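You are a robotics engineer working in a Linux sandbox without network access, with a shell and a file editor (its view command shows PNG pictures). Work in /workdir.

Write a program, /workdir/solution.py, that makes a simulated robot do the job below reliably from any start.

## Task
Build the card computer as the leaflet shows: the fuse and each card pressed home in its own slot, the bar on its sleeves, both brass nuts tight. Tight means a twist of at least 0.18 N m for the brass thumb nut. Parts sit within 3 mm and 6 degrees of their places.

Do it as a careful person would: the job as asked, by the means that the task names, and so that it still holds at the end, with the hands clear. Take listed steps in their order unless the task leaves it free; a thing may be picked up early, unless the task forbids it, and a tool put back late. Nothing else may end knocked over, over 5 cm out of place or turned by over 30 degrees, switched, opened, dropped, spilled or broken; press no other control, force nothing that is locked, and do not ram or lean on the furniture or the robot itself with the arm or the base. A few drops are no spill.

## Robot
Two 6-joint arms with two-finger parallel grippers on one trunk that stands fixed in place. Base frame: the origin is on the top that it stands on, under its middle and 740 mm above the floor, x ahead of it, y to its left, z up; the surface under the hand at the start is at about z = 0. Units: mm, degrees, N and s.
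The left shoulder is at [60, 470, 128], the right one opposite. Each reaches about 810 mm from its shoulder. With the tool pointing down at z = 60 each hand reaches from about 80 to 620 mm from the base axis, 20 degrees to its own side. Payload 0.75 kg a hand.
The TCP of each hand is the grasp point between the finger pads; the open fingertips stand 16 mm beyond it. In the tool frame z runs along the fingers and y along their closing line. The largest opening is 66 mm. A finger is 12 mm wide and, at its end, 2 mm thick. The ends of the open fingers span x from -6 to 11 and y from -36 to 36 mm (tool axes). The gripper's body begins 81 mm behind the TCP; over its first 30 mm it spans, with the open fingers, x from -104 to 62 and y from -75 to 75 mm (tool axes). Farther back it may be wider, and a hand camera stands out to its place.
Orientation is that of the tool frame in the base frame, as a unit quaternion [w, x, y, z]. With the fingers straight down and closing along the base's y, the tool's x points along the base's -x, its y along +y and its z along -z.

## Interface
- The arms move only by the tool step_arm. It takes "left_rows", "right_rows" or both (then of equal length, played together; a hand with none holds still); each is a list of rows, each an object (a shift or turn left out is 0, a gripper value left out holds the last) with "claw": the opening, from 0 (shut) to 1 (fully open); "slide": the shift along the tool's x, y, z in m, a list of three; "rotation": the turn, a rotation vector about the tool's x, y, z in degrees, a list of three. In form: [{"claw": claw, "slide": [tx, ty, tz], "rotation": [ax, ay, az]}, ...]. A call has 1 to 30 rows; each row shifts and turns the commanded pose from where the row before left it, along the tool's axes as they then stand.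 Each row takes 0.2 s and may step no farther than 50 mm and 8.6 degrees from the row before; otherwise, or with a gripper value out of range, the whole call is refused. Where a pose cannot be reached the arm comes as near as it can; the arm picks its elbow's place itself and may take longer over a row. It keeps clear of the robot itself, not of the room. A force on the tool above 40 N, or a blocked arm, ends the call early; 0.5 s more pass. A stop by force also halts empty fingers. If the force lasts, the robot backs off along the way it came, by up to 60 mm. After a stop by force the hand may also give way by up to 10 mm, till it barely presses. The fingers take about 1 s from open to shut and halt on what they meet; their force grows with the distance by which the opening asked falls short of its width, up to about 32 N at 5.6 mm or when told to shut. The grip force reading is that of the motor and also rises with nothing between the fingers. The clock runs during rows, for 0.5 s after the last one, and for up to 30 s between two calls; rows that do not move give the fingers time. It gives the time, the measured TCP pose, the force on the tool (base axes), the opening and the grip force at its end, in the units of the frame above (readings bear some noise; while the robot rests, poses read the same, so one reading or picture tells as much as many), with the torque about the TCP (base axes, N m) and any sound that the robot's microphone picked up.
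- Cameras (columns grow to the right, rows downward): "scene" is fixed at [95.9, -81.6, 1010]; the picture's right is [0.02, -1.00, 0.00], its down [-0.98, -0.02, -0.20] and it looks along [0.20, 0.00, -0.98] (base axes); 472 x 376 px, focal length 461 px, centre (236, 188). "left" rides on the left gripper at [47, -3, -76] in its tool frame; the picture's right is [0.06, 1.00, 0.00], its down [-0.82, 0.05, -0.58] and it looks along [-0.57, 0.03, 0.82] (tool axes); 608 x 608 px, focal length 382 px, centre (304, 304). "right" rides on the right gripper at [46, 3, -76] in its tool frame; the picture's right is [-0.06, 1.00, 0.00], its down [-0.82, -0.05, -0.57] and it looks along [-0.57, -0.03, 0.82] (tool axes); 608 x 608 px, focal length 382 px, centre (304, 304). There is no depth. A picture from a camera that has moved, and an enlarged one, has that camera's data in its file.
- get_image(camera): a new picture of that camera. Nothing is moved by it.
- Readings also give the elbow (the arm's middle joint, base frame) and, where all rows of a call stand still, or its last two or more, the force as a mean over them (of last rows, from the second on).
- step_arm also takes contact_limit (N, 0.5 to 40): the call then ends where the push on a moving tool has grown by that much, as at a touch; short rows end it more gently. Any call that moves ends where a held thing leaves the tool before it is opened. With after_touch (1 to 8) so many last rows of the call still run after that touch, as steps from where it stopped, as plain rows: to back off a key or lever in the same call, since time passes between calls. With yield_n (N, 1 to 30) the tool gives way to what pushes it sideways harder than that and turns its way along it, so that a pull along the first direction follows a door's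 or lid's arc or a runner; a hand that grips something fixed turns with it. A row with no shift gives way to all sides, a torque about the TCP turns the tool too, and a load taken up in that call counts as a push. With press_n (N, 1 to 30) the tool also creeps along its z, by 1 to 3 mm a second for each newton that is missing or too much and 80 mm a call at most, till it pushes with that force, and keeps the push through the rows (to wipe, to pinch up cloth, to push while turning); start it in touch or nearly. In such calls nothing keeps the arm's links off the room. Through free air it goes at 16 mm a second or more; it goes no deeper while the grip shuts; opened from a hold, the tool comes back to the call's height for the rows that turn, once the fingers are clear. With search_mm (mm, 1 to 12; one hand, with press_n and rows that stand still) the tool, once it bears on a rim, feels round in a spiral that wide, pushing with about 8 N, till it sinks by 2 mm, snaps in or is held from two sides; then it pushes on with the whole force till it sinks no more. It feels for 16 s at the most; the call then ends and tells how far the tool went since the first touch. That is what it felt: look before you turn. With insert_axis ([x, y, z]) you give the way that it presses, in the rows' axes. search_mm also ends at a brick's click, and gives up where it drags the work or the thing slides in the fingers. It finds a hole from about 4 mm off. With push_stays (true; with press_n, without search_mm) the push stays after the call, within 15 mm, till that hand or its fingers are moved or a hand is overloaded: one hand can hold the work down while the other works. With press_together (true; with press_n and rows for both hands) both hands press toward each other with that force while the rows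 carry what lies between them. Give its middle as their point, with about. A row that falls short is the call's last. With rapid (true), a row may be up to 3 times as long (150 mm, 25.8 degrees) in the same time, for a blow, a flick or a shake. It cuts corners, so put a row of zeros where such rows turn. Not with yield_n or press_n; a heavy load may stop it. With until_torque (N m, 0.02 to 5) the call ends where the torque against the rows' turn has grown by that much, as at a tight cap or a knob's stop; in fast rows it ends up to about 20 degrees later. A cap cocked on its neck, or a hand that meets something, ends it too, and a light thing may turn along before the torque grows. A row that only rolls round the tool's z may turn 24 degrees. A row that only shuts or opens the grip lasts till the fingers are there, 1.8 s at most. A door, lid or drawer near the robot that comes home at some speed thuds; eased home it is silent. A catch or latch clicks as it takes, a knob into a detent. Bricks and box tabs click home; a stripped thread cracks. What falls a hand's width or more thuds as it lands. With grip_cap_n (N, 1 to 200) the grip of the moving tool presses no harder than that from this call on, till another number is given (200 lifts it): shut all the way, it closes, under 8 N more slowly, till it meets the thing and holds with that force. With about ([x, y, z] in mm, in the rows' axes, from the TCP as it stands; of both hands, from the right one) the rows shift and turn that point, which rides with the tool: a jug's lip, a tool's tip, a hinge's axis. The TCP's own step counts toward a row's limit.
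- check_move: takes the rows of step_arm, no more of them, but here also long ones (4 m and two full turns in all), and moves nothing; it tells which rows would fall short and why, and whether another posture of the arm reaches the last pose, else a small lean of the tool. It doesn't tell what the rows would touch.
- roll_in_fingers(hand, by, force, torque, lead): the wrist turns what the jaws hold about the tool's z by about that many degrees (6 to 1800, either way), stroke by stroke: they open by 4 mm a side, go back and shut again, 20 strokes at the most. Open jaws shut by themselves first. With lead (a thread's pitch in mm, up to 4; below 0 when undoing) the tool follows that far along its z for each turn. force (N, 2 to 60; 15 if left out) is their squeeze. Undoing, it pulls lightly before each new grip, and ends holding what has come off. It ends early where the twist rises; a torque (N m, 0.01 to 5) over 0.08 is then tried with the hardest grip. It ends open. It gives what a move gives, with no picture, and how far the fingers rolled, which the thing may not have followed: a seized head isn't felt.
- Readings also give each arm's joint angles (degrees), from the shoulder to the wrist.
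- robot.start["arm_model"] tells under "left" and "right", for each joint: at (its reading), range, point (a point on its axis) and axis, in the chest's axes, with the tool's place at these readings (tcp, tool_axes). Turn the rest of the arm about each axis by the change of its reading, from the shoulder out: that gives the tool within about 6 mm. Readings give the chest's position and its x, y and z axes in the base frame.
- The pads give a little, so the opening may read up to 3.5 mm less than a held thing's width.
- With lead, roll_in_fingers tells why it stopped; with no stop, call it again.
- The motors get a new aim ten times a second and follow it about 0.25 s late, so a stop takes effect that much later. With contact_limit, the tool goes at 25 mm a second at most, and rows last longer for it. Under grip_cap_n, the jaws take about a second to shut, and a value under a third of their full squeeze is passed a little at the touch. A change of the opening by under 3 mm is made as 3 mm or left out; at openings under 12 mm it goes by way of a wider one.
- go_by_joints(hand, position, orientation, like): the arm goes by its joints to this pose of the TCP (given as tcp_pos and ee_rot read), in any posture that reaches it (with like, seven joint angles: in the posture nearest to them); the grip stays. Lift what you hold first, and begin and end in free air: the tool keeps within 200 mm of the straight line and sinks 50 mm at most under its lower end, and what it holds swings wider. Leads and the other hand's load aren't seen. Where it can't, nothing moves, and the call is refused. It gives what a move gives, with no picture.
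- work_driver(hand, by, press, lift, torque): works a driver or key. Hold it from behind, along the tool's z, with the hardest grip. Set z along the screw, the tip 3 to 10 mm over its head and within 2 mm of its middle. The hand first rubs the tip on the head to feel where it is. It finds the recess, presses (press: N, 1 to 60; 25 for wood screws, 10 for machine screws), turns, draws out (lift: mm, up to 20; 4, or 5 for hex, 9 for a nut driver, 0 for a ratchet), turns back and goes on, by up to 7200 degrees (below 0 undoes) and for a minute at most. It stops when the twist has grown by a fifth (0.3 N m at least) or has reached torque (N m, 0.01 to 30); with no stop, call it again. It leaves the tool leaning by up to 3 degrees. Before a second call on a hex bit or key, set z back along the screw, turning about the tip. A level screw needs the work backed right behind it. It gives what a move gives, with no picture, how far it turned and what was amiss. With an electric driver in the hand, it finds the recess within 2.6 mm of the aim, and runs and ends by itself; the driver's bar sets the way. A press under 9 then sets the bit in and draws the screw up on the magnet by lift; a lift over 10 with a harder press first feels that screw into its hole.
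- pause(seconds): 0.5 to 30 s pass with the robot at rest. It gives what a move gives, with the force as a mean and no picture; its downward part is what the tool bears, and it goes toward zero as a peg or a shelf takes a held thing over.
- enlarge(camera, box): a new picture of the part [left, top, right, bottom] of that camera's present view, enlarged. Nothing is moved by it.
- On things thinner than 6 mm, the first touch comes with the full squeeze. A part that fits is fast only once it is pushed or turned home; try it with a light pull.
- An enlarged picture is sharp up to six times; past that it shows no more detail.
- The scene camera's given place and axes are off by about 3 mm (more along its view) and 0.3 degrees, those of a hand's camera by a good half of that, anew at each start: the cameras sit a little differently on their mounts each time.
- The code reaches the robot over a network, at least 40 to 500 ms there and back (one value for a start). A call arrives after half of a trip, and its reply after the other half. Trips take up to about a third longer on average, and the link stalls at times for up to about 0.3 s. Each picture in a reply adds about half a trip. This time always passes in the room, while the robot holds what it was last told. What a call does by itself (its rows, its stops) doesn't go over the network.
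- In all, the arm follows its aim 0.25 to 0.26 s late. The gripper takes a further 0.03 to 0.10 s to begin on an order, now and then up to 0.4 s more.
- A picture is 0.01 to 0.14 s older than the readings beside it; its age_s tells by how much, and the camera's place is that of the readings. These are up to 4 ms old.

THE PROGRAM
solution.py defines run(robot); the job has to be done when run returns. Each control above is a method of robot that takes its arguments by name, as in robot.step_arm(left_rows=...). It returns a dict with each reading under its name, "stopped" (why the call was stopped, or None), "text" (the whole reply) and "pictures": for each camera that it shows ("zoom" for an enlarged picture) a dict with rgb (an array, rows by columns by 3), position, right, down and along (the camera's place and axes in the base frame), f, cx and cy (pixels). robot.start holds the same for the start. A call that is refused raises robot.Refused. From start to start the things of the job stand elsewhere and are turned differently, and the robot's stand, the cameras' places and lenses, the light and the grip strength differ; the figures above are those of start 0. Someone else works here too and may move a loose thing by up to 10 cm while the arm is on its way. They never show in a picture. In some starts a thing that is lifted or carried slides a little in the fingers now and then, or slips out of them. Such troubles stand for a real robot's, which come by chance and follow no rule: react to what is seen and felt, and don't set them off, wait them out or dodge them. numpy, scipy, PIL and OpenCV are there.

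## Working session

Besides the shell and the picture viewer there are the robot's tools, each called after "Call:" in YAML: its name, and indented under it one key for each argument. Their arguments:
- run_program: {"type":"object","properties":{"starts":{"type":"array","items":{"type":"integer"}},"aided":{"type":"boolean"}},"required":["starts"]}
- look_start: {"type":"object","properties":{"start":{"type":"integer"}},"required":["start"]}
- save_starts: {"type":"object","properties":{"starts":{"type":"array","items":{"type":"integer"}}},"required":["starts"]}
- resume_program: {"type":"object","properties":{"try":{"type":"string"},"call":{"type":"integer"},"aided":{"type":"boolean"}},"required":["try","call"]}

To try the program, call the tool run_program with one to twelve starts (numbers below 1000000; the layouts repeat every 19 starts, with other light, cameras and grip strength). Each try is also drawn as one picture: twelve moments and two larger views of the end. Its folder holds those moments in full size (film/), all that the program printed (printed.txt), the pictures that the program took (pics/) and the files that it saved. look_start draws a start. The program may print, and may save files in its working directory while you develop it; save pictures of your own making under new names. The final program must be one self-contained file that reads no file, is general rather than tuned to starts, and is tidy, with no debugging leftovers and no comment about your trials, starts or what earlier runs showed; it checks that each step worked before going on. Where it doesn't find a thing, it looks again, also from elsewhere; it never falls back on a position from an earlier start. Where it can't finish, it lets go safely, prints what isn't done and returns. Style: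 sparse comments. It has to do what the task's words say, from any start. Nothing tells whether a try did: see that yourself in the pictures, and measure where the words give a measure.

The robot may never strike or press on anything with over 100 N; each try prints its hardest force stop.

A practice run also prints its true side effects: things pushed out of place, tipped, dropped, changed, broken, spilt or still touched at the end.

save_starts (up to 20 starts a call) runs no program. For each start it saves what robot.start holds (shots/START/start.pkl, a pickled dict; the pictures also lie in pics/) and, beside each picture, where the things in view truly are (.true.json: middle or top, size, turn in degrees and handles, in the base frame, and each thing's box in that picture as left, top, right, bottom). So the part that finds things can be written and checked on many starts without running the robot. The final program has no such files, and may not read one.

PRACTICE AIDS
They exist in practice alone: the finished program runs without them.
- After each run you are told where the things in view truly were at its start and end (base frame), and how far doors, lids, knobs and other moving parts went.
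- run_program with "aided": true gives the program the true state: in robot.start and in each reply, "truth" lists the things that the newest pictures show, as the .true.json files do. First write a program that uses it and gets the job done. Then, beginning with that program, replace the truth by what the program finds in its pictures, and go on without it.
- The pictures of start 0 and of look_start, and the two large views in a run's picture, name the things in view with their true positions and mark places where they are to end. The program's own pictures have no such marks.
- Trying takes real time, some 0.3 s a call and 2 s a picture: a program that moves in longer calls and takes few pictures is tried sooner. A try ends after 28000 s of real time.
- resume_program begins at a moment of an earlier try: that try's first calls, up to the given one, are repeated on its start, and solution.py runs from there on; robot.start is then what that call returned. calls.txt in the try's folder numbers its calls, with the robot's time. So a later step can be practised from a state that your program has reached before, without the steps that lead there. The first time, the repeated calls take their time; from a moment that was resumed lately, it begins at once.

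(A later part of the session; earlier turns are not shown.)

```bash
cd /workdir; cat src/d_arm*
```

```text
# ---------------------------------------------------------------- the arms

class Link:
    """The connection to the robot, with its latest readings."""

    def __init__(self, robot):
        self.robot = robot
        self.state = dict(robot.start)
        self.start_pictures = robot.start["pictures"]

    def call(self, control, **arguments):
        try:
            reply = getattr(self.robot, control)(**arguments)
        except self.robot.Refused as refusal:
            raise Trouble(f"{control} was refused: {refusal}") from None
        self.state.update(reply)
        return reply

    def picture(self, camera, window=None):
        if window is None:
            return self.call("get_image", camera=camera)["pictures"][camera]
        return self.call("enlarge", camera=camera, box=window)["pictures"]["zoom"]


def camera_pose(picture):
    return with_axes(picture["position"], [picture[k] for k in ("right", "down", "along")])


class Kinematics:
    """One arm's geometry. A Kalman filter learns how its readings err: joint offsets, sag, base and camera mount."""

    PRIOR = np.r_[1, 1, 1, 2.5, 2.5, 3, 2, 2.5, 4, 4, 20, 20, 4, 0.5, 0.5, 3, 0.2, 0.2, 0.3, 0.2, 0.2, 0.2]
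    SCATTER = np.diag(np.square([0.3, 0.3, 0.3, 0.07, 0.07, 0.07]))

    def __init__(self, state, side):
        model = state["arm_model"][side]
        self.used = [i for i, axis in enumerate(model["axis"]) if norm(axis) > 0.5]
        chest = with_axes(state["chest position"], state["chest axes"])
        self.zero = np.array(model["at"])[self.used]
        self.limits = np.array(model["range"])[self.used]
        self.pivots = apply(chest, np.array(model["point"])[self.used])
        self.axes = unit(np.array(model["axis"])[self.used]) @ chest[:3, :3].T
        self.rest = chest @ with_axes(model["tcp"], model["tool_axes"])
        self.wrist = apply(inv(self.rest), self.pivots[4])
        self.world = np.eye(4)
        self.errors = np.zeros(len(self.PRIOR))
        self.doubt = np.diag(np.square(self.PRIOR))

    def chain(self, q):
        """Tool pose, and the point and direction of each joint, in the robot's base frame."""
        T, points, axes = np.eye(4), [], []
        for point, axis, angle in zip(self.pivots, self.axes, q - self.zero):
            points.append(T[:3, :3] @ point + T[:3, 3])
            axes.append(T[:3, :3] @ axis)
            joint = frame(0, 0, 0, *(axis * angle))
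            joint[:3, 3] = point - joint[:3, :3] @ point
            T = T @ joint
        return T @ self.rest, np.array(points), np.array(axes)

    def solve(self, pose):
        """Joint angles for a pose in the base frame, elbow up and wrist bent down; None when out of reach."""
        axes, shoulder = self.axes, self.pivots[1]
        upper, fore = self.pivots[2] - shoulder, self.pivots[4] - self.pivots[2]
        wrist = apply(pose, self.wrist) - shoulder
        cosine = (wrist @ wrist - upper @ upper - fore @ fore) / (2 * norm(upper) * norm(fore))
        if abs(cosine) > 1:
            return None
        q = np.zeros(6)

        def turned(*joints):
            return np.linalg.multi_dot([np.eye(3)] + [frame(0, 0, 0, *(axes[j] * q[j]))[:3, :3] for j in joints])

        q[0] = angle_about(axes[0], np.cross(axes[1], UP), wrist)
        q[2] = np.degrees(np.arccos(cosine)) - angle_about(axes[2], upper, fore)
        q[1] = angle_about(axes[1], upper + turned(2) @ fore, wrist @ turned(0))
        left = turned(0, 1, 2).T @ pose[:3, :3] @ self.rest[:3, :3].T
        pointing = left @ self.rest[:3, 2]
        q[3] = angle_about(axes[3], self.rest[:3, 2], pointing)
        q[4] = angle_about(axes[4], self.rest[:3, 2], pointing @ turned(3))
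        q[5] = angle_about(axes[5], axes[4], left @ axes[4] @ turned(3, 4))
        return (q + self.zero + 180) % 360 - 180

    def loads(self, q):
        """The weight's leverage on each joint."""
        T, points, axes = self.chain(q)
        masses = np.array([points[1] + points[2], points[2] + points[4], 1.2 * points[4] + 0.8 * T[:3, 3]]) / 2
        load = [(masses[first:] - points[j]).sum(0) @ [axes[j, 1], -axes[j, 0], 0] for j, first in ((1, 0), (2, 1), (3, 2), (4, 2))]
        return np.r_[0, load, 0] / 1200

    def give(self, q, errors):
        """How far each joint truly stands from its reading."""
        return errors[:6] + np.r_[0, errors[6:10], 0] * self.loads(q)

    def command(self, q):
        """The joint angles to ask for, as the shoulder comes to rest below its command."""
        return np.clip(q - [0, 2.3, 0, 0, 0, 0] * (self.loads(q) - self.loads(self.zero)), *(self.limits + [3, -3]).T)

    def base(self, errors):
        return self.world @ frame(*self.pivots[0]) @ frame(*errors[10:16]) @ frame(*-self.pivots[0])

    def corrected(self, q, reading, errors):
        bent = self.chain(q + self.give(q, errors))[0]
        return self.base(errors) @ bent @ inv(self.chain(q)[0]) @ reading @ frame(*errors[16:])

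    def posture(self, target):
        """The joint readings that put the tool at the target; None when out of reach."""
        q = self.solve(inv(self.base(self.errors)) @ target @ inv(frame(*self.errors[16:])))
        if q is None:
            return None
        q = q - self.give(q - self.give(q, self.errors), self.errors)
        return q if (q > self.limits[:, 0] + 3).all() and (q < self.limits[:, 1] - 3).all() else None

    def predict(self, q):
        return self.base(self.errors) @ self.chain(q + self.give(q, self.errors))[0] @ frame(*self.errors[16:])

    def strain(self, target):
        """A cost that grows as the arm nears a stretched elbow, a straight wrist, a joint's limit or its own base."""
        q = self.posture(target)
        if q is None:
            return np.inf
        room = np.minimum(q - self.limits[:, 0], self.limits[:, 1] - q)
        foot = apply(inv(self.chain(q)[0]), self.pivots[0] * [1, 1, 0] + 31 * UP)
        clear = min(norm(np.abs(foot - [-11, 0, -102]) - [0, 16, 0]) - 176, norm(np.abs(foot - [0, 0, -27]) - [0, 37, 0]) - 140)
        if q[2] < 26 or q[4] < 15 or room.min() < 7 or clear < 5:
            return np.inf
        return (np.square(np.maximum(0, [4 - q[2] / 15, 2.7 - q[4] / 15, 3 - clear / 15])).sum()
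                + np.maximum(0, 2.5 - room / 8).sum() + abs(q[5]) / 300)

    def uncertainty(self, q, reading):
        """Sensitivity of the tool's pose (in its own axes) to the errors, and its covariance."""
        back = inv(self.corrected(q, reading, self.errors))
        trials = self.errors + 0.01 * np.eye(len(self.errors))
        H = np.array([gap(np.eye(4), back @ self.corrected(q, reading, e)) / 0.01 for e in trials]).T
        return H, H @ self.doubt @ H.T + self.SCATTER

    def learn(self, H, covariance, change, information):
        gain = self.doubt @ H.T @ inv(covariance)
        self.errors = self.errors + gain @ change
        self.doubt = self.doubt - gain @ (covariance - inv(inv(covariance) + information)) @ gain.T


class Arm(Kinematics):
    SLACK = np.array([1.0, 1.5, 1.2, 1.4, 0.7, 0.8])        # a move of each joint that overcomes its friction
    COMPLIANCE = np.array([0.25, 0.21, 0.19, 0.8, 0.31, 2.0])       # degrees for each N m

    def __init__(self, link, side):
        super().__init__(link.state, side)
        self.link, self.side = link, side
        self.mount = inv(self.rest) @ camera_pose(link.state["pictures"][side])
        self.gains = white_balance([link.state["pictures"][side]])
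        self.aim = self.reading()
        self.parked, self.anchor = False, None
        self.settled, self.slack, self.lag = np.zeros((3, 6))

    def value(self, name):
        return self.link.state[f"{self.side}_{name}"]

    def joints(self):
        return np.array(self.value("joint angles"))[self.used]

    def width(self):
        return self.value("gripper_width")

    def reading(self):
        T = frame(*self.value("tcp_pos"))
        T[:3, :3] = Rotation.from_quat(np.roll(self.value("ee_rot"), -1)).as_matrix()
        return T

    def tool(self):
        return self.corrected(self.joints(), self.reading(), self.errors)

    def trail(self):
        """How far each joint stands behind its command."""
        asked, reached = self.solve(self.aim), self.solve(self.reading())
        if asked is None or reached is None:
            raise Trouble(f"the {self.side} arm is at the end of its reach")
        return asked - reached

    def find_fingers(self, picture):
        """Corrects the camera's mount by where it sees the fingers."""
        fit = fit_model(finger_outline(self.width()), np.eye(4), [View(picture, self.mount)], [],
                        [2, 2, 3, 0.15, 0.15, 0.15], self.mount, 5)
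        if fit.score > 0.8:
            self.mount = inv(fit.pose) @ self.mount
        return fit.score > 0.8

    def view(self, picture):
        """The picture with its camera's pose: the one last located, if the arm has not moved since."""
        still = self.anchor is not None and norm(gap(self.anchor[0], self.reading())) < 0.15
        view = View(picture, self.anchor[1] if still else self.tool() @ self.mount, [(finger_blind(self.width()), inv(self.mount))], self.gains)
        view.located = still
        return view

    def locate(self, view, landmark, scene):
        """Corrects the view, and later readings, by where the picture shows the fixed landmark."""
        H, covariance = self.uncertainty(self.joints(), self.reading())
        tool = view.pose @ inv(self.mount)
        lever = apply(inv(tool), np.zeros(3))
        spread = np.c_[np.eye(3), np.radians(np.cross(np.eye(3), lever)).T]
        reach = np.clip(3 * np.sqrt(np.trace(spread @ covariance @ spread.T)), 2.5, 30)
        fit = fit_model(landmark, np.eye(4), [view], scene, covariance, tool, reach)
        change = gap(np.eye(4), inv(tool) @ inv(fit.pose) @ tool)
        if fit.score < 0.62 or fit.count < 60 or change @ inv(covariance) @ change > 60:
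            return False
        self.learn(H, covariance, change, fit.information)
        view.pose, view.located = inv(fit.pose) @ view.pose, True
        self.anchor = self.reading(), view.pose
        return True

    def find_board(self, picture, board):
        """Makes the board's frame this arm's world, if the picture shows it."""
        view = self.view(picture)
        for guess in board_guesses(view):
            fit = fit_model(board, guess, [view], [], [15, 15, 20, 5, 5, 5], reach=16)
            if fit.score > 0.68 and fit.count > 150:
                eye = inv(fit.pose) @ view.pose
                turn = frame(rz=-heading(fit.pose))
                self.world = frame(*(eye[:2, 3] - (turn @ view.pose)[:2, 3])) @ turn
                H, covariance = self.uncertainty(self.joints(), self.reading())
                self.learn(H, covariance, gap(np.eye(4), inv(self.tool()) @ eye @ inv(self.mount)), inv(100 * self.SCATTER))
                return True
        return False

    def step(self, rows, end, **options):
        """Plays rows that take the command to the end pose. Returns why they stopped or fell short, if they did."""
        reply = self.link.call("step_arm", **{f"{self.side}_rows": rows}, **options)
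        stopped = reply["stopped"] or ("out of reach" if "out of reach" in reply["text"] else None)
        self.aim = self.reading() if stopped else end
        if stopped and not reply["stopped"]:
            with contextlib.suppress(Trouble):      # sets the command to where the arm stands, as a stop does
                self.link.call("go_by_joints", hand=self.side, position=self.value("tcp_pos"), orientation=self.value("ee_rot"),
                               like=self.value("joint angles"))
        return stopped

    def claw(self, opening):
        self.step([{"claw": float(np.clip(opening / 66, 0, 1))}, {}], self.aim)

    def roll(self, to, rate, **options):
        """Turns the last joint to this angle. Returns why it stopped early, if it did."""
        by = to - self.solve(self.aim)[5]
        count, lag = int(abs(by) / rate) + 1, gap(self.reading(), self.aim)
        stopped = self.step([{"rotation": [0, 0, by / count]}] * count + [{}], self.aim @ frame(rz=by), **options)
        if stopped:
            self.play([moved(self.aim, lag[:3])])
        return stopped

    def twist(self, last):
        """Turns the last joint on toward this angle, and slowly once it meets resistance. Returns whether it met the full twist."""
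        for _ in range(4):
            if self.joints()[5] > last - 8 or not self.roll(last, 12, until_torque=0.2):
                break
            twists = [0.0]
            while self.joints()[5] < last - 3 and len(twists) < 22 and self.width() > 20:
                self.roll(self.solve(self.aim)[5] + np.clip(20 * (TWIST - twists[-1]), 0.8, 3), 12)
                twists.append(self.value("wrist_torque")[2])
                if min(twists[-2:]) > TWIST:
                    return True
        return False

    def play(self, poses):
        """Commands a list of poses (as read). Returns why it stopped early, if it did."""
        poses = [T for a, b in zip([self.aim] + poses, poses) for T in line(a, b, 40, 8)]
        for first in range(0, len(poses), 28):
            chunk = poses[first:first + 28]
            steps = [inv(a) @ b for a, b in zip([self.aim] + chunk, chunk)]
            stopped = self.step([{"slide": (s[:3, 3] / 1000).tolist(), "rotation": turn_of(s).tolist()} for s in steps] + [{}], chunk[-1])
            if stopped:
                return stopped
        return None

    def nudged(self, change):
        """The present command, shifted and turned in world axes."""
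        return moved(self.aim, (np.reshape(np.r_[change, 0, 0, 0][:6], (2, 3)) @ self.world[:3, :3]).ravel())

    def shift(self, change, step=12.0):
        return self.play(line(self.aim, self.nudged(change), step))

    def swing(self, postures):
        stopped = self.play([self.chain(q)[0] for q in postures])
        if stopped:
            raise Trouble(f"the {self.side} arm was stopped on its way ({stopped})")

    def settle(self, target, within, tries, tips=((0, 0, 0),)):
        """Steers to the target. Every try comes in from above and from the same side, so that the joints lag alike."""
        q, above = self.posture(target), self.posture(raised(target, 12))
        if q is None or above is None:
            raise Trouble(f"the {self.side} arm cannot reach its target")
        known = np.abs(q - self.settled).max() < 5
        if not known:
            way = np.where(np.abs(above - q) > 0.3, np.sign(above - q), [1, -1, -1, 1, 1, 1])
            self.slack = way * np.maximum(np.abs(above - q), self.SLACK)
            self.lag = self.trail() + 0.7 * (above - q)
        self.settled = q
        for attempt in range(tries):
            self.swing([q + self.lag + k * self.slack for k in (0.5, 1, 1, 0.66, 0.33, 0.13, 0)])
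            self.lag += (self.trail() - self.lag) * (0.8 if known or attempt else 1)
            if near(self.tool(), target, tips, within):
                return True
        return False

    def lift(self, height, step=7.0):
        """Goes straight up. The joints first take up their slack, or the tool would start off sideways."""
        start, q, above = self.tool(), self.solve(self.aim), self.solve(raised(self.aim, 10))
        if q is not None and above is not None:
            self.swing([q + 0.7 * self.SLACK * np.clip((above - q) / 0.3, -1, 1)])
        for count in range(int(height / step) + 6):
            miss = gap(self.tool(), raised(start, height))
            if miss[2] < 3 or self.shift(np.r_[0.7 * miss[:2], min(step + 2 * count, miss[2] + 1)], 4.0):
                break

    def force(self):
        return self.value("wrist_force")[2]

    def yielding(self):
        """How far the tool shifts and turns, in world axes, for each newton that pushes it straight up."""
        T, points, axes = self.chain(self.joints())
        jacobian = np.r_[np.radians(np.cross(axes, T[:3, 3] - points)).T, axes.T]
        give = jacobian @ (self.COMPLIANCE * np.degrees(jacobian[2]) / 1000)
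        return (give.reshape(2, 3) @ self.world[:3, :3].T).ravel()

    def wiggle(self, radius):
        turns = np.linspace(0, 2 * np.pi, 9)
        return self.play([self.nudged([radius * np.cos(a), radius * np.sin(a), 0]) for a in turns] + [self.aim])

    def lower(self, target, tips=((0, 0, 0),), feel=8.0, entry=0.0, firm=(0.0, 0.0)):
        """Goes straight down to the target, slowly at the entry's height. It stops where the push stays at feel or, below the
        first figure of firm, reaches the second. The command allows for the joints' give, so that the push is straight.
        Ends eased off, and returns the height that was left."""
        idle, free, sunk = self.force(), self.reading()[2, 3] - self.aim[2, 3], 0.0
        stalls, left, skew = 0, np.inf, np.zeros(6)
        for count in range(90):
            misses, push = apply(target, tips) - apply(self.tool(), tips), self.force() - idle
            miss, give, behind = misses.mean(0), self.yielding(), self.reading()[2, 3] - self.aim[2, 3]
            limit, patience = (min(firm[1], 35 - idle), 0) if -miss[2] < firm[0] else (feel, 3 if entry else 1)
            stalls = stalls + 1 if push > limit - 1.5 and left + miss[2] < 0.5 else 0
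            left, touching = -miss[2], push > 3.5
            free = free if touching else behind
            sunk = behind - free
            if left < 0.5 or stalls > patience:
                break
            if stalls and entry:
                if self.wiggle(1.0 + stalls):
                    return left
                continue
            change = np.zeros(6)
            if touching:
                change[2] = -give[2] * np.clip(0.8 * (limit + 1 - push), 0, 4)
                sunk -= change[2]
            else:
                drop = min(4 + count, 7, max(0.9 * left, 1))
                if left > entry - 3:
                    astray = norm(misses[:, :2], axis=1).max() > 0.8 and left > entry
                    drop = min(drop, np.clip((left - entry) / 2, 0.8, 4) if astray else max(3, left - entry - 3))
                change = np.r_[0.65 * np.clip(miss[:2], -1.5, 1.5), 0, 0.4 * np.clip(gap(self.tool(), target)[3:], -1, 1)]
                change[:3] -= np.cross(np.radians(change[3:]), self.tool()[:3, :3] @ np.mean(tips, axis=0))
                change = change * np.clip(1 - (entry - left) / 40, 0, 1) - [0, 0, drop, 0, 0, 0]
            wanted = -sunk * give / give[2] * [1, 1, 0, 1, 1, 1]
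            if self.shift(change + wanted - skew, 3.0):
                return left
            skew = wanted
        if sunk > 1:
            self.shift(np.r_[0, 0, sunk, 0, 0, 0] - skew, 8.0)
        return left
```

```bash
cd /workdir; cat src/e_bench*
```

```text
# ---------------------------------------------------------------- what is on the bench

CELL, CORNER, CELLS = 2.0, -600.0, 650


def cells_of(points):
    return np.clip(np.round((points[..., :2] - CORNER) / CELL).astype(int), 0, CELLS - 1)


def disc(radius):
    return cv2.getStructuringElement(cv2.MORPH_ELLIPSE, (2 * int(radius / CELL) + 1,) * 2)


def height_map(scene):
    heights = np.zeros((CELLS, CELLS), np.float32)
    tops = [apply(pose, piece.points) for shape, pose in scene for piece in shape.pieces]
    for points in sorted(tops, key=lambda p: p[:, 2].max()):
        cv2.fillConvexPoly(heights, cv2.convexHull(cells_of(points)[:, ::-1].astype(np.int32)), float(points[:, 2].max()))
    return heights


@functools.lru_cache(None)
def hand_points(width):
    pieces = hand_pieces(width)
    return [np.vstack([p.surface(spacing) for p in group]) for group, spacing in ((pieces[:2], 3), (pieces[2:4], 5), (pieces[4:], 8))]


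class Terrain:
    """A height map, grown by several margins."""

    MARGINS = ((0, 2, 4), (2, 4, 10), (4, 10, 20))

    def __init__(self, heights):
        self.grown = {m: cv2.dilate(heights - 2 * (heights < 10), disc(m)) for m in (0, 2, 4, 10, 20)}

    def depth(self, points, margin):
        """How far the lowest of the points lies under the grown surface."""
        i, j = cells_of(points).T
        return (self.grown[margin][i, j] - points[:, 2]).max()

    def crowding(self, tool, width):
        """A cost for how near the hand comes to things; infinite if it touches."""
        groups = [apply(tool, points) for points in hand_points(round(width))]
        for margins, cost in zip(self.MARGINS, (np.inf, 8.0, 2.0)):
            if any(self.depth(g, m) + k * m > 0 for g, m, k in zip(groups, margins, (0, 0.7, 0.7))):
                return cost
        return 0.0


class Bench:
    def __init__(self):
        self.board = Shape(board_pieces())
        self.parts = [Card(name) for name in ("video", "sound", "serial", "processor", "memory", "program")]
        self.parts += [Fuse(), Sleeve(ROD_X), Sleeve(-ROD_X), Bar(), Nut(ROD_X), Nut(-ROD_X)]
        self.ground = np.zeros((CELLS, CELLS), np.float32)
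        self.clutter = np.ones((CELLS, CELLS), bool)        # where something high has stood all along

    def scene(self, without=None):
        return [(self.board, np.eye(4))] + [(p.shape, p.pose) for p in self.parts if p.pose is not None and p is not without]

    def terrain(self, without=None, later=False):
        """What stands about now and, if asked, what will by the time that the part left out is fitted."""
        coming = [(p.shape, p.goal) for p in self.parts[:self.parts.index(without)]] if later else []
        return Terrain(np.maximum(self.ground, height_map(self.scene(without) + coming)))

    def chart(self, views, trunk):
        """Bounds the heights of unknown things: they rise from wherever the bare bench was never seen."""
        axis = CORNER + CELL * np.arange(CELLS)
        grid = np.stack(np.meshgrid(axis, axis, 0.0, indexing="ij"), -1)[:, :, 0]
        bare, low = np.zeros((2, CELLS, CELLS), np.uint8)
        for view in views:
            pixels, depth = view.project(grid)
            seen = (pixels > 2).all(2) & (pixels < view.size - 3).all(2) & (norm(grid - view.pose[:3, 3], axis=2) < 2 * view.pose[2, 3])
            bare |= seen & (view.sample(view.mask("bench"), pixels) > 0)
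            low |= seen & (view.sample(cv2.morphologyEx(view.mask("pink"), cv2.MORPH_OPEN, np.ones((5, 5))), pixels) > 0)
        standing = [(p.shape, p.pose) for p in self.parts if p.pose is not None and p.place()[2] > 32]
        lying = [thing for thing in self.scene() if all(thing[0] is not shape for shape, _ in standing)]
        bare = cv2.morphologyEx(bare, cv2.MORPH_OPEN, disc(4)) | (cv2.dilate(height_map(lying), disc(6)) > 0)
        low = (low & (cv2.dilate(height_map(self.scene()[1:]), disc(50)) > 0)) | (cv2.dilate(height_map(standing), disc(14)) > 0)
        covered = cv2.morphologyEx(1 - bare, cv2.MORPH_OPEN, disc(2))
        unknown = cv2.morphologyEx(covered & (1 - low), cv2.MORPH_OPEN, disc(6))
        small = unknown & (1 - cv2.morphologyEx(unknown, cv2.MORPH_OPEN, disc(66)))
        edge, inside = (CELL * cv2.distanceTransform(m, cv2.DIST_L2, 5) for m in (covered, unknown))
        propped = cv2.dilate(height_map(lying[1:]), disc(6)) > 18
        self.ground = np.maximum.reduce([np.minimum(4 * edge, 37), np.minimum(6 * inside, 100) * small, np.minimum(2.2 * inside, 270),
                                         np.float32(8) * propped])
        self.ground[norm(grid[..., :2] - trunk[:2], axis=2) < 38] = 900
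        self.clutter &= self.ground > 40

    def flatten(self, part):
        """Takes what lies low round the part to be no higher than its underside, and so leaves it to be felt."""
        around = (cv2.dilate(height_map([(part.shape, part.pose)]), disc(50)) > 0) & ~self.clutter
        self.ground[around] = np.minimum(self.ground[around], max(apply(part.pose, part.shape.points)[:, 2].min() - 4, 0))

    def refit(self, part, guess, views, reach=7.0, loose=False):
        spread = np.maximum(part.spread, [3, 3, 3, 5, 5, 0]) if loose or part.loose else part.spread
        fit = fit_model(part.shape, guess, views, self.scene(part), spread, guess @ frame(*part.centre), reach)
        fit.pose = part.levelled(fit.pose)
        return fit

    def confirm(self, part, view):
        """Finds the part at or near its known place in a close view. Returns whether it did."""
        fits = [self.refit(part, part.pose @ T, [view], 10) for T in [frame()] + part.lookalikes + part.mixups * part.loose]
        best = max(fits, key=lambda fit: fit.support + 1.5 * (fit is fits[0]) if fit.count else -np.inf)
        if best.score < 0.85:
            shifts = [(x, y, 0) for x in (-10, 0, 10) for y in (-10, 0, 10) if x or y]
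            guess = best.pose if best.score > part.least else part.pose
            best = max([best] + [self.refit(part, moved(guess, shift), [view], 8) for shift in shifts], key=lambda fit: fit.score)
        found = best.score > part.least - 0.12 * (norm(apply(best.pose, part.centre) - part.place()) < 5)
        if found:
            part.pose = best.pose
        return found or self.search(part, [view], part.place(), 130)

    def find_parts(self, views):
        """Finds every part that is not yet fitted: in its place, where its colour shows, where it last was, or fallen over."""
        last = {part: (part.pose, part.pose is not None and part.entered()) for part in self.parts if not part.done}
        for part in last:
            part.last, part.pose = part.last if part.pose is None else part.place(), None
        for part, (pose, entered) in last.items():
            if not (entered and self.recall(part, pose, views, part.play)) and not self.search(part, views) and pose is not None:
                self.recall(part, pose, views, part.spread)
        for part in sorted(last, key=lambda part: part.pose is not None):
            if not self.clutter.all() and (part.pose is None or (part.loose and not part.entered())):
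                self.hunt(part, views)

    def hunt(self, part, views):
        """Looks for the part in any attitude. A pose that it was given already stands unless another is clearly better."""
        heights = cv2.erode(height_map(self.scene(part)), disc(2))
        hunt = Hunt(part, views, self.scene(part), lambda points: heights[tuple(np.moveaxis(cells_of(points), -1, 0))])
        places = np.mgrid[-330:270:6, -350:480:6, 4:110:6].reshape(3, -1).T.astype(float)
        places = places[cv2.dilate(np.uint8(self.clutter), disc(12))[tuple(cells_of(places).T)] == 0]
        best, found = 0.2 if part.pose is None else max(0.2, hunt.score(part.pose).sum()), None
        for guess in hunt.guesses(places, -norm(places[:, :2] - part.last[:2], axis=1) / 150):
            if hunt.score(guess).sum() > best:
                fits = [self.refit(part, guess @ T, hunt.best_views(guess), loose=True) for T in [frame()] + part.lookalikes + part.mixups]
                fit = max(fits, key=lambda fit: fit.support)
                merit = fit.score * hunt.score(fit.pose).sum()
                if fit.score > 0.4 and merit > best:
                    best, found = merit, fit.pose
        if found is not None:
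            part.pose, part.loose = found, True

    def recall(self, part, pose, views, spread):
        """Finds the part near this pose. Returns whether it did."""
        fits = [fit_model(part.shape, pose, [view], self.scene(part), spread, pose @ frame(*part.centre), 7)
                for view in views if view.shows(apply(pose, [part.centre])).any()]
        best = max(fits + [Fit(None)], key=lambda fit: fit.score)
        if best.score > part.least:
            part.pose = best.pose
        return best.score > part.least

    def search(self, part, views, around=None, radius=np.inf):
        """Finds the part in any of the views. Returns whether it did."""
        others = [p.place() for p in self.parts if p.name == part.name and p is not part and p.pose is not None]
        guesses = []
        for view in views:
            for match, pose in part_guesses(part, view, self.scene(part)):
                place = apply(pose, part.centre)
                sight = view.pose[:3, 3] - place
                if (sight[2] > 0.5 * norm(sight) and all(norm(place - other) > 23 for other in others)
                        and (around is None or norm(place - around) < radius)):
                    guesses.append((match - norm(sight) / 2000, pose, view))
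        best, found = 0.0, None
        for match, pose, view in sorted(guesses, key=lambda g: -g[0])[:10]:
            fit = self.refit(part, pose, [view])
            if fit.score > part.least and match * fit.score ** 2 > best:
                best, found = match * fit.score ** 2, fit.pose
        if found is not None:
            part.pose = found
        return found is not None
```

```bash
cd /workdir; head -c 29000 src/f_job*
```

```text
# ---------------------------------------------------------------- the job

# Hand poses in the robot's base frame: x, y, z, yaw, tilt.
PARKING = {"left": (190, 400, 290, -50, 0), "right": (190, -430, 290, 50, 0)}
SURVEY = {"left": [(210, 30, 270, -40, 0), (290, 130, 270, -75, 0), (170, 160, 270, -70, -8), (170, 300, 270, -45, -8),
                   (330, 400, 270, -75, -5)],
          "right": [(130, -230, 270, 10, -5), (130, -200, 270, 80, 0), (270, -130, 270, 45, 0), (320, -290, 270, 80, 5),
                    (290, -430, 270, 70, -8), (140, -400, 270, 45, -8)]}
HUB = {"left": (260, 330, 0), "right": (260, -330, 0)}
VARIATIONS = [(0, 0, 0), (30, -25, 20), (-15, 30, -20), (45, 10, -10)]

Plan = collections.namedtuple("Plan", "cost arm grip start goal final", defaults=[True])


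def eased(count):
    s = np.arange(1, count + 1) / count
    return s * s * (3 - 2 * s)


class Job:
    def __init__(self, robot):
        self.link = Link(robot)
        self.arms = [Arm(self.link, side) for side in ("right", "left")]
        self.bench = Bench()
        self.surveys = 0

    def other(self, arm):
        return self.arms[arm is self.arms[0]]

    # ------------------------------------------------------------ getting about

    def sweep(self, arm, *postures, pace=28.0):
        """Moves through the postures, joint by joint."""
        path, q = [], arm.solve(arm.aim)
        q = arm.joints() if q is None else q
        for end in map(arm.command, postures):
            length = norm(arm.chain(end)[0][:3, 3] - arm.chain(q)[0][:3, 3])
            count = int(1.5 * max(length / pace, np.abs(end - q).max() / 6)) + 1
            path += [q + (end - q) * s for s in eased(count)]
            q = end
        arm.swing(path)

    def corner(self, arm, pose, level, inward):
        """A posture above the pose, drawn in toward the arm's own side, at the level or as high as the arm gets."""
        toward = apply(arm.base(arm.errors), HUB[arm.side]) - pose[:3, 3]
        pose = moved(pose, inward * unit(toward * [1, 1, 0]))
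        postures = ((rise, arm.posture(raised(pose, rise))) for rise in np.arange(level - pose[2, 3], -40, -20))
        return next((q for rise, q in postures if q is not None and q[2] > (31 if rise > 0 else 22) and q[4] > 10), None)

    def travel(self, arm, target, load=None):
        """Goes up, across and down to the target, by the shortest such way that leaves room round the hand and its load."""
        terrain, start, end, routes = self.bench.terrain(load), arm.tool(), arm.posture(target), []
        points = np.vstack(hand_points(round(arm.width())) + ([apply(load.held, load.surface)] if load else []))
        for rise, inward in sorted(itertools.product(range(0, 260, 20), (0, 60, 130)), key=lambda way: way[0] + 2 * way[1]):
            level = max(start[2, 3], target[2, 3]) + rise
            route = [self.corner(arm, pose, level, by) for pose, by in ((start, 0), (start, inward), (target, inward), (target, 0))] + [end]
            if any(q is None for q in route):
                continue
            path = [arm.predict(q) for a, b in zip(route, route[1:]) for q in np.linspace(a, b, int(norm((b - a) / [2, 2, 2, 4, 4, 6])) + 1)]
            aways = [min(norm(gap(T, pose)[[0, 1, 3, 4, 5]]) for pose in (start, target)) for T in path]
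            margins = [4 if away < 20 else 10 if away < 55 else 20 for away in aways]
            routes.append((max(terrain.depth(apply(T, points), m) + m - 4 for T, m in zip(path, margins)), route))
            if routes[-1][0] <= 0:
                break
        depth, route = min(routes + [(np.inf, None)], key=lambda way: way[0])
        if depth > 12:
            raise Trouble(f"no clear way for the {arm.side} arm")
        arm.parked, rise = False, arm.predict(route[0])[2, 3] - start[2, 3]
        if rise > 5 and arm.shift([0, 0, rise], 20):
            raise Trouble(f"the {arm.side} arm cannot rise")
        self.sweep(arm, *[b for a, b in zip(route[:-2], route[1:-1]) if norm(b - a) > 1 and norm(end - b) > 1], end)

    def park(self, arm):
        if not arm.parked:
            x, y, z, yaw, tilt = PARKING[arm.side]
            self.travel(arm, arm.base(arm.errors) @ hand_pose((x, y, z), yaw, tilt))
            arm.parked = True

    # ------------------------------------------------------------ looking

    def look(self, arm, at=None, span=240.0):
        """A view from the hand's camera, enlarged round a point if one is given, and located by the board if it shows."""
        window = None
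        if at is not None:
            whole = arm.view(self.link.start_pictures[arm.side])
            if not whole.located:
                whole = self.look(arm)
            pixel, depth = whole.project(at)
            half = float(np.clip(whole.f * span / depth / 2, 51, 300))
            corner = np.clip(pixel - half, 0, whole.size - 2 * half)
            window = [int(v) for v in np.r_[corner, corner + 2 * half]]
        view = arm.view(self.link.picture(arm.side, window))
        other = self.other(arm)
        view.blinds.append((Shape(hand_pieces(other.width())), inv(view.pose) @ other.tool()))
        if not view.located:
            arm.locate(view, self.bench.board, self.bench.scene()[1:])
        return view

    def tour(self, arm, variation):
        """Pictures from above the hand's half of the bench, each with its readings."""
        shots, (dx, dy, turn) = [], VARIATIONS[variation % len(VARIATIONS)]
        poses = [(x + dx, y + dy, z, yaw + turn, tilt) for x, y, z, yaw, tilt in SURVEY[arm.side]]
        for x, y, z, yaw, tilt in poses + [PARKING[arm.side]]:
            self.sweep(arm, arm.solve(hand_pose((x, y, z), yaw, tilt)), pace=38)
            shots.append((self.link.picture(arm.side), dict(self.link.state)))
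        arm.parked = True
        return shots

    def orient(self, arm):
        """Tours till the camera has shown its fingers and the board. Returns the pictures."""
        shots = []
        for variation in range(len(VARIATIONS)):
            shots += self.tour(arm, variation)
            arm.gains = white_balance([picture for picture, _ in shots])
            if (any(arm.find_fingers(picture) for picture, _ in shots)
                    and any(arm.find_board(picture, self.bench.board) for picture in self.replay(shots))):
                return shots
        raise Trouble(f"the {arm.side} camera doesn't show the computer")

    def survey(self):
        """Finds the parts that are not yet fitted and the things that stand in the way."""
        views = []
        for arm in self.arms:
            if self.surveys:
                self.park(arm)
                arm.claw(66)
            else:
                x, y, z, yaw, tilt = PARKING[arm.side]
                self.sweep(arm, arm.solve(hand_pose((x, y, z), yaw, tilt)))
        for arm in self.arms:
            shots = self.tour(arm, self.surveys) if self.surveys else self.orient(arm)
            for picture in self.replay(shots):
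                arm.locate(arm.view(picture), self.bench.board, self.bench.scene()[1:])
            arm.anchor = None
            views += [arm.view(picture) for picture in self.replay(shots)]
        self.surveys += 1
        self.bench.find_parts(views)
        self.bench.chart(views, self.arms[0].base(self.arms[0].errors)[:3, 3])

    def replay(self, shots):
        """Yields earlier pictures, each with the readings put back to what they were then."""
        now = self.link.state
        try:
            for picture, self.link.state in shots:
                yield picture
        finally:
            self.link.state = now

    def watch(self, arm, part):
        """Brings the other hand's camera to where it has a clear sight of the part."""
        watcher, terrain, spots = self.other(arm), self.bench.terrain(), []
        if isinstance(part, Bar):
            part.focus = 0.85 * np.array(part.tips[np.argmax(apply(inv(arm.tool()) @ part.pose, part.tips)[:, 0])])
        point = apply(raised(part.pose, -25), part.focus)
        side = 1 if watcher.side == "left" else -1
        hand = np.vstack([apply(arm.tool(), g[::8]) for g in hand_points(round(arm.width()))]
                         + [np.linspace(*apply(arm.base(arm.errors), arm.chain(arm.joints())[1][[2, 4]]), 12)])
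        hiding = self.bench.scene(part) + [(Shape(hand_pieces(arm.width())), arm.tool())]
        marks = part.surface[norm(part.surface - part.focus, axis=1) < 70]
        marks = apply(part.pose, marks[::len(marks) // 40 + 1])
        for bearing, distance, height in itertools.product(range(60, 151, 15), (210, 260, 320), (110, 160)):
            offset = apply(frame(rz=side * bearing), [distance, 0, height])
            pose = hand_pose(point + offset, side * bearing + 180, np.degrees(np.arctan2(distance + 20, height + 40)) - 32)
            cost = watcher.strain(pose) + abs(bearing - 120) / 60 + distance / 100 - (1.5 + part.sway) * abs(unit(offset) @ arm.tool()[:3, 1])
            if cost < np.inf:
                own = np.vstack([apply(pose, g[::8]) for g in hand_points(66)])
                if terrain.depth(own, 20) < -20 and norm(own[:, None] - hand, axis=2).min() > 70:
                    eye = (pose @ watcher.mount)[:3, 3]
                    hidden = np.min([shape.cast(T, eye, unit(marks - eye))[0] for shape, T in hiding], 0) < norm(marks - eye, axis=1) - 3
                    spots.append((cost + 6 * hidden.mean(), pose))
        if spots:
            self.travel(watcher, min(spots, key=lambda s: s[0])[1])
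        return bool(spots)

    def sight(self, arm, part):
        """Views of the part from the working hand and, if it is watching, from the other."""
        watcher = self.other(arm)
        views = [] if watcher.parked else [self.look(watcher, apply(part.pose, part.focus), part.span)]
        return [self.look(arm)] + [view for view in views if view.located]

    # ------------------------------------------------------------ choosing a grip

    def effort(self, arm, pose, width, rise, terrain):
        cost = np.inf if pose[2, 2] > -0.4 else arm.strain(pose)
        if cost < np.inf:
            cost += terrain.crowding(pose, width)
        return cost + arm.strain(raised(pose, rise)) if cost < np.inf else cost

    def plans(self, part, starts, goals, rough=False, later=False):
        """The ways to take the part from one of the starts to one of the goals, the cheapest first."""
        terrain, known, ways = self.bench.terrain(part, later), {}, []

        def effort(arm, pose, width, rise):
            key = arm.side, width, rise, (pose.round(1) + 0.0).tobytes()
            if key not in known:
                known[key] = self.effort(arm, pose, width, rise, terrain)
            return known[key]

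        def suits(arm, grip):
            if later:
                return any(T[2, 2] < -0.55 and abs(T[2, 1]) < 0.1 for T in (start @ grip.pose for start in starts[:30]))
            return effort(arm, starts[0] @ grip.pose, grip.opening, part.pull + 25) < np.inf

        for arm, grip in itertools.product(self.arms, part.grips + part.rough_grips * rough):
            if suits(arm, grip):
                sight = unit(np.array([-0.5, 0.87 if arm.side == "right" else -0.87, 0]))
                ways += [(grip.cost + 6 * part.failed.count(grip) + part.sway * (1 - abs((goal @ grip.pose)[:3, 1] @ sight))
                          + effort(arm, goal @ grip.pose, grip.width + 8, part.entry + 30), arm, grip, goal) for goal in goals]
        ways = sorted((way for way in ways if way[0] < np.inf), key=lambda way: way[0])
        if later:
            ways = list({(way[2].pose.round(1)[2, 2], way[0].round(1)): way for way in ways}.values())[:10]
        plans = [Plan(cost + effort(arm, start @ grip.pose, grip.opening, part.pull + 25), arm, grip, start, goal)
                 for (cost, arm, grip, goal), start in itertools.product(ways, starts)]
        return sorted((plan for plan in plans if plan.cost < np.inf), key=lambda plan: plan.cost)

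    def spares(self, part, attitudes):
        """Poses in which the part could be set down on free bench."""
        terrain, base = self.bench.terrain(part), self.arms[0].base(self.arms[0].errors)
        spots = [apply(base, (x, y, 0)) * [1, 1, 0] for x in range(110, 440, 45) for y in range(-380, 260, 45)]
        footprint = np.vstack([part.surface[::4], part.centre + [[15, 15, 0], [15, -15, 0], [-15, 15, 0], [-15, -15, 0]]])
        poses = [frame(*spot) @ attitude for spot in spots for attitude in attitudes]
        return [pose for pose in poses if terrain.depth(apply(pose, footprint) * [1, 1, 0], 20) <= 0]

    def choose(self, part, aside=False):
        """A plan that takes the part to its place or else, as a first step, to a free spot from where others lead on."""
        goals = [part.goal @ twin for twin in part.twins]
        direct = None if aside else next(iter(self.plans(part, [part.pose], goals)), None)
        if direct and (direct.cost < part.awkward or part.moves > 1):
            return direct
        limit = direct.cost if direct else np.inf
        for stage, attitudes in enumerate([part.spares] + part.tumbles * (part.loose and not direct)):
            onward = self.plans(part, self.spares(part, attitudes), goals, rough=stage > 0, later=True)
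            cheapest = {id(plan.start): plan for plan in onward[::-1] if plan.cost < limit - 6}
            spots, options = sorted(cheapest.values(), key=lambda plan: plan.cost), []
            for later in spots[:20] + spots[20::len(spots) // 30 + 1]:
                firsts = self.plans(part, [part.pose], [later.start @ twin for twin in part.twins], rough=True)
                options += [(first.cost + later.cost, first) for first in firsts[:1] if first.cost < limit - 4]
                if options and options[-1][1].cost < options[-1][1].grip.cost + 4:
                    break
            if options:
                return min(options, key=lambda option: option[0])[1]._replace(final=False)
            goals = [later.start @ twin for later in spots[:60:6] for twin in part.twins]
        return direct

    def choose_loose(self, part):
        """A plan for a part that lies as it fell. It may take either end for the top."""
        options, pose = [], part.pose
        for flatten in (False, True):
            if flatten and not options:
                self.bench.flatten(part)
            for flip in [] if options else part.flips:
                part.pose = pose @ flip
                options += filter(None, [self.choose(part)])
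        best = min(options, key=lambda plan: plan.cost + 10 * (not plan.final) + lean(plan.goal), default=None)
        part.pose = best.start if best else pose
        return best

    def assign(self, part):
        """Of two like parts, takes the one for this place that suits both places best."""
        for other in self.bench.parts:
            if other.name == part.name and other is not part and not other.done and other.pose is not None:
                costs = []
                for _ in range(2):
                    best = [self.plans(p, [p.pose], [p.goal @ twin for twin in p.twins])[:1] for p in (part, other)]
                    costs.append(sum(plan[0].cost if plan else 40 for plan in best))
                    part.pose, other.pose = other.pose, part.pose
                if costs[1] < costs[0]:
                    part.pose, other.pose = other.pose, part.pose

    # ------------------------------------------------------------ picking up

    def recheck(self, arm, part):
        """Looks at the part from close by. Returns how far it is from where it was taken to be."""
        expected, place = part.pose, part.place()
        if not self.bench.confirm(part, self.look(arm)) or norm(part.place() - place) > 25:
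            raise Trouble(f"the {part.name} is not where it was")
        return norm(gap(expected, part.pose))

    def grasp(self, part, picky=False):
        """Shuts the fingers on the part. Returns whether they hold it. If picky, it gives up a grip that proves cramped."""
        if part.plan is None:
            raise Trouble(f"the {part.name} is out of reach")
        arm, grip = part.plan.arm, part.plan.grip
        self.park(self.other(arm))

        def target(rise=0.0):
            return raised(part.righted() @ grip.pose, rise)

        terrain, above = self.bench.terrain(part), target(30) @ frame(z=-15)
        roomy = all(terrain.crowding(pose, 66) < 8 for pose in (above, target(20)))
        arm.claw(66 if roomy else grip.opening)
        self.travel(arm, above if roomy else target(35))
        if self.recheck(arm, part) > 16 or (picky and terrain.crowding(target(), grip.opening) == np.inf):
            return False
        arm.settle(target(24), (1.5, 6, 1.2), 3)
        change = self.recheck(arm, part)
        if change > 16:
            return False
        if change > 3:
            arm.settle(target(24), (1.5, 6, 1.2), 3)
        arm.claw(grip.opening)
        if arm.lower(target()) < 3:
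            arm.claw(0)
            if -4 < arm.width() - grip.width < 2:
                part.held = inv(arm.tool()) @ part.righted()
                part.held[1, 3] = inv(grip.pose)[1, 3]
                return True
        elif part.loose:
            part.failed += [other for other in part.grips + part.rough_grips if norm(gap(other.pose, grip.pose)) < 18]
        arm.claw(grip.opening)
        arm.lift(35)
        return False

    def fetch(self, part, aside=False):
        """Picks the part up. Returns the plan that goes with the grip."""
        part.plan = None
        for attempt in range(5):
            plan = self.choose_loose(part) if part.loose and not aside else self.choose(part, aside)
            if plan is None and part.plan and norm(gap(part.plan.start, part.pose)) < 12:
                plan = part.plan
            part.plan = plan
            if self.grasp(part, picky=not attempt):
                part.plan = plan._replace(start=part.righted())
                plan.arm.lift(part.entry + 12 if part.entered() else part.pull)
                if not part.in_hand():
                    raise Trouble(f"the {part.name} slipped out")
                return plan
        raise Trouble(f"the {part.name} could not be picked up")

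    # ------------------------------------------------------------ fitting

    def inspect(self, arm, part, doubt=1.0):
        """Measures how the part sits in the fingers, if it shows. They hold it square, but it may have slid or swung."""
        if not part.in_hand():
            raise Trouble(f"the {part.name} slipped out")
        part.pose = arm.tool() @ part.held
        views, pads, best = self.sight(arm, part), arm.tool() @ frame(z=11), Fit(None)
        square = frame(z=-11) @ inv(part.plan.grip.pose)
        dx, _, dz, _, swung, _ = gap(np.eye(4), frame(z=-11) @ part.held @ inv(square))
        for swing, slide in [(0, 0), (0, 0), (-12, 0), (12, 0), (0, 9), (-25, 0), (25, 0)]:
            guess = raised(pads @ frame(dx, 0, dz, ry=swung + swing) @ square, -slide)
            fit = fit_model(part.shape, guess, views, self.bench.scene(part), [2.5 * doubt, 0.4, 2.5 * doubt, 0.5, 3.5 * doubt, 0.6],
                            pads, 10 * doubt)
            best, doubt = max(best, fit, key=lambda f: f.score), 1.0
            if best.score > part.least:
                break
        if best.score > 0.4:
            part.pose, part.held = best.pose, inv(arm.tool()) @ best.pose
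        return best.score > 0.4

    def insert(self, arm, part, goal):
        """Brings the held part over its place and leads it in. If it lands on a rim, it tries again, then a little to each side."""
        self.travel(arm, raised(goal, part.entry + 30) @ inv(part.held), part)
        part.pose = arm.tool() @ part.held
        self.watch(arm, part)
        for aside in [(0, 0), (0, 0), (1.2, 0), (-1.2, 0), (0, 1.2), (0, -1.2), (0, 0)]:
            aim = moved(goal, aside + (0,))
            ready = raised(aim, part.entry + 11)
            seen = self.inspect(arm, part)
            for _ in range(3):
                arm.settle(ready @ inv(part.held), (1.0, 4, 0.8), 5, apply(part.held, part.tips))
                seen |= self.inspect(arm, part, 0.4 if seen else 1.0)
                if near(part.pose, ready, part.tips, (1.6, 6, 1.2)):
                    break
            if not seen:
                raise Trouble(f"the {part.name} doesn't show in the hand")
            left = arm.lower(aim @ inv(part.held), apply(part.held, part.tips), part.feel, part.entry,
                             (max(part.catch, part.entry - 15), part.firm))
            part.pose = arm.tool() @ part.held
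            if left < part.catch and part.entered():
                return
            arm.lift(part.entry + 16 - left)
        raise Trouble(f"the {part.name} doesn't go in")

    def release(self, part, opening=None):
        arm = part.plan.arm
        part.pose, part.held = arm.tool() @ part.held, None
        arm.claw(opening or part.plan.grip.width + 10)
        arm.lift(30, 10)

    def set_down(self, part, pose):
        arm = part.plan.arm
        self.park(self.other(arm))
        self.travel(arm, raised(pose, part.pull + 10) @ inv(part.held), part)
        if part.plan.grip in part.grips:
            self.inspect(arm, part)
        target = pose @ inv(part.held)
        arm.settle(raised(target, part.pull - 3), (2, 6, 2), 3)
        if arm.lower(raised(target, -5), feel=6, entry=part.pull, firm=(11, 6)) > 11 and pose is not part.plan.start:
            self.bench.ground = np.maximum(self.bench.ground, height_map([(part.shape, pose)]))
            raise Trouble(f"the spot for the {part.name} is not free")
        self.release(part, part.plan.grip.opening)
        part.pose, part.moves = pose, part.moves + 1

    def is_home(self, arm, part):
        """Whether the pictures show the part down in its place."""
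        views = self.sight(arm, part)
        for chosen in [views] + [[view] for view in views[::-1]]:
            fit = fit_model(part.shape, part.pose, chosen, self.bench.scene(part), part.play, part.pose @ frame(*part.tip), 9)
            if fit.score > part.least - 0.1:
                return fit.pose[2, 3] - part.goal[2, 3] < part.home
        raise Trouble(f"the {part.name} doesn't show in its place")

    def press(self, part):
        """Pushes the part with the fingertips. Returns whether it bore the full push at the height of its place."""
        terrain, home = self.bench.terrain(part), raised(part.pose, -part.height())
        cost, arm, way = min(((way.cost + self.effort(arm, home @ way.pose, 0, 40, terrain), arm, way)
                              for arm in self.arms for way in part.presses), key=lambda option: option[0])
        if cost == np.inf:
            raise Trouble(f"the {part.name} is out of reach")
        if norm(self.other(arm).tool()[:3, 3] - part.place()) < 150:
            self.park(self.other(arm))
        self.travel(arm, raised(home @ way.pose, 35))
        self.look(arm)
        arm.claw(0)
        arm.settle(raised(home @ way.pose, 15), (1.0, 4, 1.5), 5)
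        left = arm.lower(raised(home @ way.pose, -4), firm=(np.inf, 27)) - 4
        part.pose = raised(home, left)
        arm.lift(30, 10)
        arm.claw(40)
        return -3 < left < part.home

    def free_roll(self, arm, part, point):
        """The span of the last joint, round the angle that it has, over which the hand clears everything."""
        terrain, now = self.bench.terrain(part), arm.joints()[5]
        pose, ends = hand_pose(point, heading(arm.tool()) + 180), []
        for way in (-10, 10):
            end = now
            while abs(end + way) < 170 and terrain.crowding(pose @ frame(rz=end + way - now), 40) < np.inf:
                end += way
            ends.append(np.clip(end, -160, 160))
        return ends

    def screw(self, arm, part):
        """Turns the nut down in strokes until it is tight. A twist counts only with the fingertips clear of the bar."""
        point = part.goal[:3, 3] + 22.5 * UP
        first, last = self.free_roll(arm, part, point)
        arm.shift([0, 0, -3])
        for _ in range(int(6000 / max(last - first, 90))):
            if arm.width() < 30 and arm.twist(last) and arm.tool()[2, 3] > point[2] - 5:
                return
            arm.claw(66)
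            if arm.tool()[2, 3] < point[2]:
                arm.shift([0, 0, 8])
            arm.roll(first, 22)
            if arm.settle(hand_pose(point, heading(arm.tool()) + 180), (1.8, 2.2, 1.5), 6):
                arm.claw(0)
                if not part.in_hand():
                    raise Trouble("the fingers lost the nut")
        raise Trouble("the nut doesn't come tight")

    def carry(self, part):
        """Takes the part to its place and lets go of it there. Returns the arm that did."""
        if isinstance(part, Nut) and part.entered():
            plan = part.plan = self.choose(part)
            if not self.grasp(part):
                raise Trouble("the nut could not be gripped")
        else:
            self.assign(part)
            while not (plan := self.fetch(part)).final:
                self.set_down(part, plan.goal)
                if part.moves % 6 == 0:
                    raise Trouble(f"the {part.name} doesn't come to lie well")
            self.insert(plan.arm, part, plan.goal)
        if isinstance(part, Nut):
            self.screw(plan.arm, part)
        self.release(part)
        part.pose = plan.goal
        return plan.arm

    def install(self, part):
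        if part.presses:
            home = part.entered() and self.press(part)
            for _ in range(2):
                if not home:
                    self.carry(part)
                    home = self.press(part) or self.press(part)
        else:
            home = part.entered() and part.height() < part.home and not isinstance(part, Nut)
            home = home or self.is_home(self.carry(part), part)
        if not home:
            raise Trouble(f"the {part.name} doesn't go home")
        part.pose = min((part.goal @ twin for twin in part.twins), key=lambda goal: norm(gap(goal, part.pose)))

    # ------------------------------------------------------------ the whole job

    def move_aside(self, part):
        self.set_down(part, self.fetch(part, aside=True).goal)

    def doubt(self, part):
        for other in self.bench.parts:
            other.loose |= other.name == part.name

    def let_go(self, part):
        """Leaves a held part where it is safe: in its place, on free bench or in its holder. Then frees the hands."""
        if part.in_hand():
            arm, grip = part.plan.arm, part.plan.grip
            part.pose = arm.tool() @ part.held
            if part.entered() and part.height() < part.catch:
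                self.release(part)
            else:
                arm.lift(part.entry + 12 - part.height() if part.entered() else 12)
                terrain = self.bench.terrain(part)
                havens = [(self.effort(arm, pose @ twin @ grip.pose, grip.opening, 50, terrain) + norm(gap(pose, part.pose)[:2]) / 40, pose @ twin)
                          for pose in self.spares(part, part.spares) for twin in part.twins]
                self.set_down(part, min(havens + [(50, part.plan.start)], key=lambda haven: haven[0])[1])
        elif part.held is not None:
            part.pose = part.plan.arm.tool() @ part.held
            self.doubt(part)
        part.held = None
        for arm in self.arms:
            if not arm.parked:
                arm.claw(min(arm.width() + 10, 66))
                arm.lift(30, 10)

    def persist(self, step, part, attempts=6):
        """Does a step with the part. After any trouble it lets go, looks round anew and starts over."""
        for attempt in range(attempts):
            try:
                if attempt or part.pose is None:
                    self.let_go(part)
                    self.survey()
                if part.pose is None:
                    raise Trouble(f"the {part.name} cannot be found")
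                return step(part)
            except Trouble as trouble:
                print(f"Trouble: {trouble}.")
                part.failed += [part.plan.grip] if part.plan else []
                if attempt:
                    self.doubt(part)
        self.let_go(part)
        raise Trouble(f"the {part.name} was given up")

    def build(self):
        while self.surveys < 3 and any(part.pose is None for part in self.bench.parts):
            self.survey()
        for part in self.bench.parts:
            if part.spares and part.pose is not None and all(abs(part.place()) < (145, 88, 30)):
                with contextlib.suppress(Trouble):
                    self.persist(self.move_aside, part, 3)      # the cards would shut it in
        for part in self.bench.parts:
            self.persist(self.install, part)
            part.done = True

    def withdraw(self):
        for part in self.bench.parts:
            if part
```

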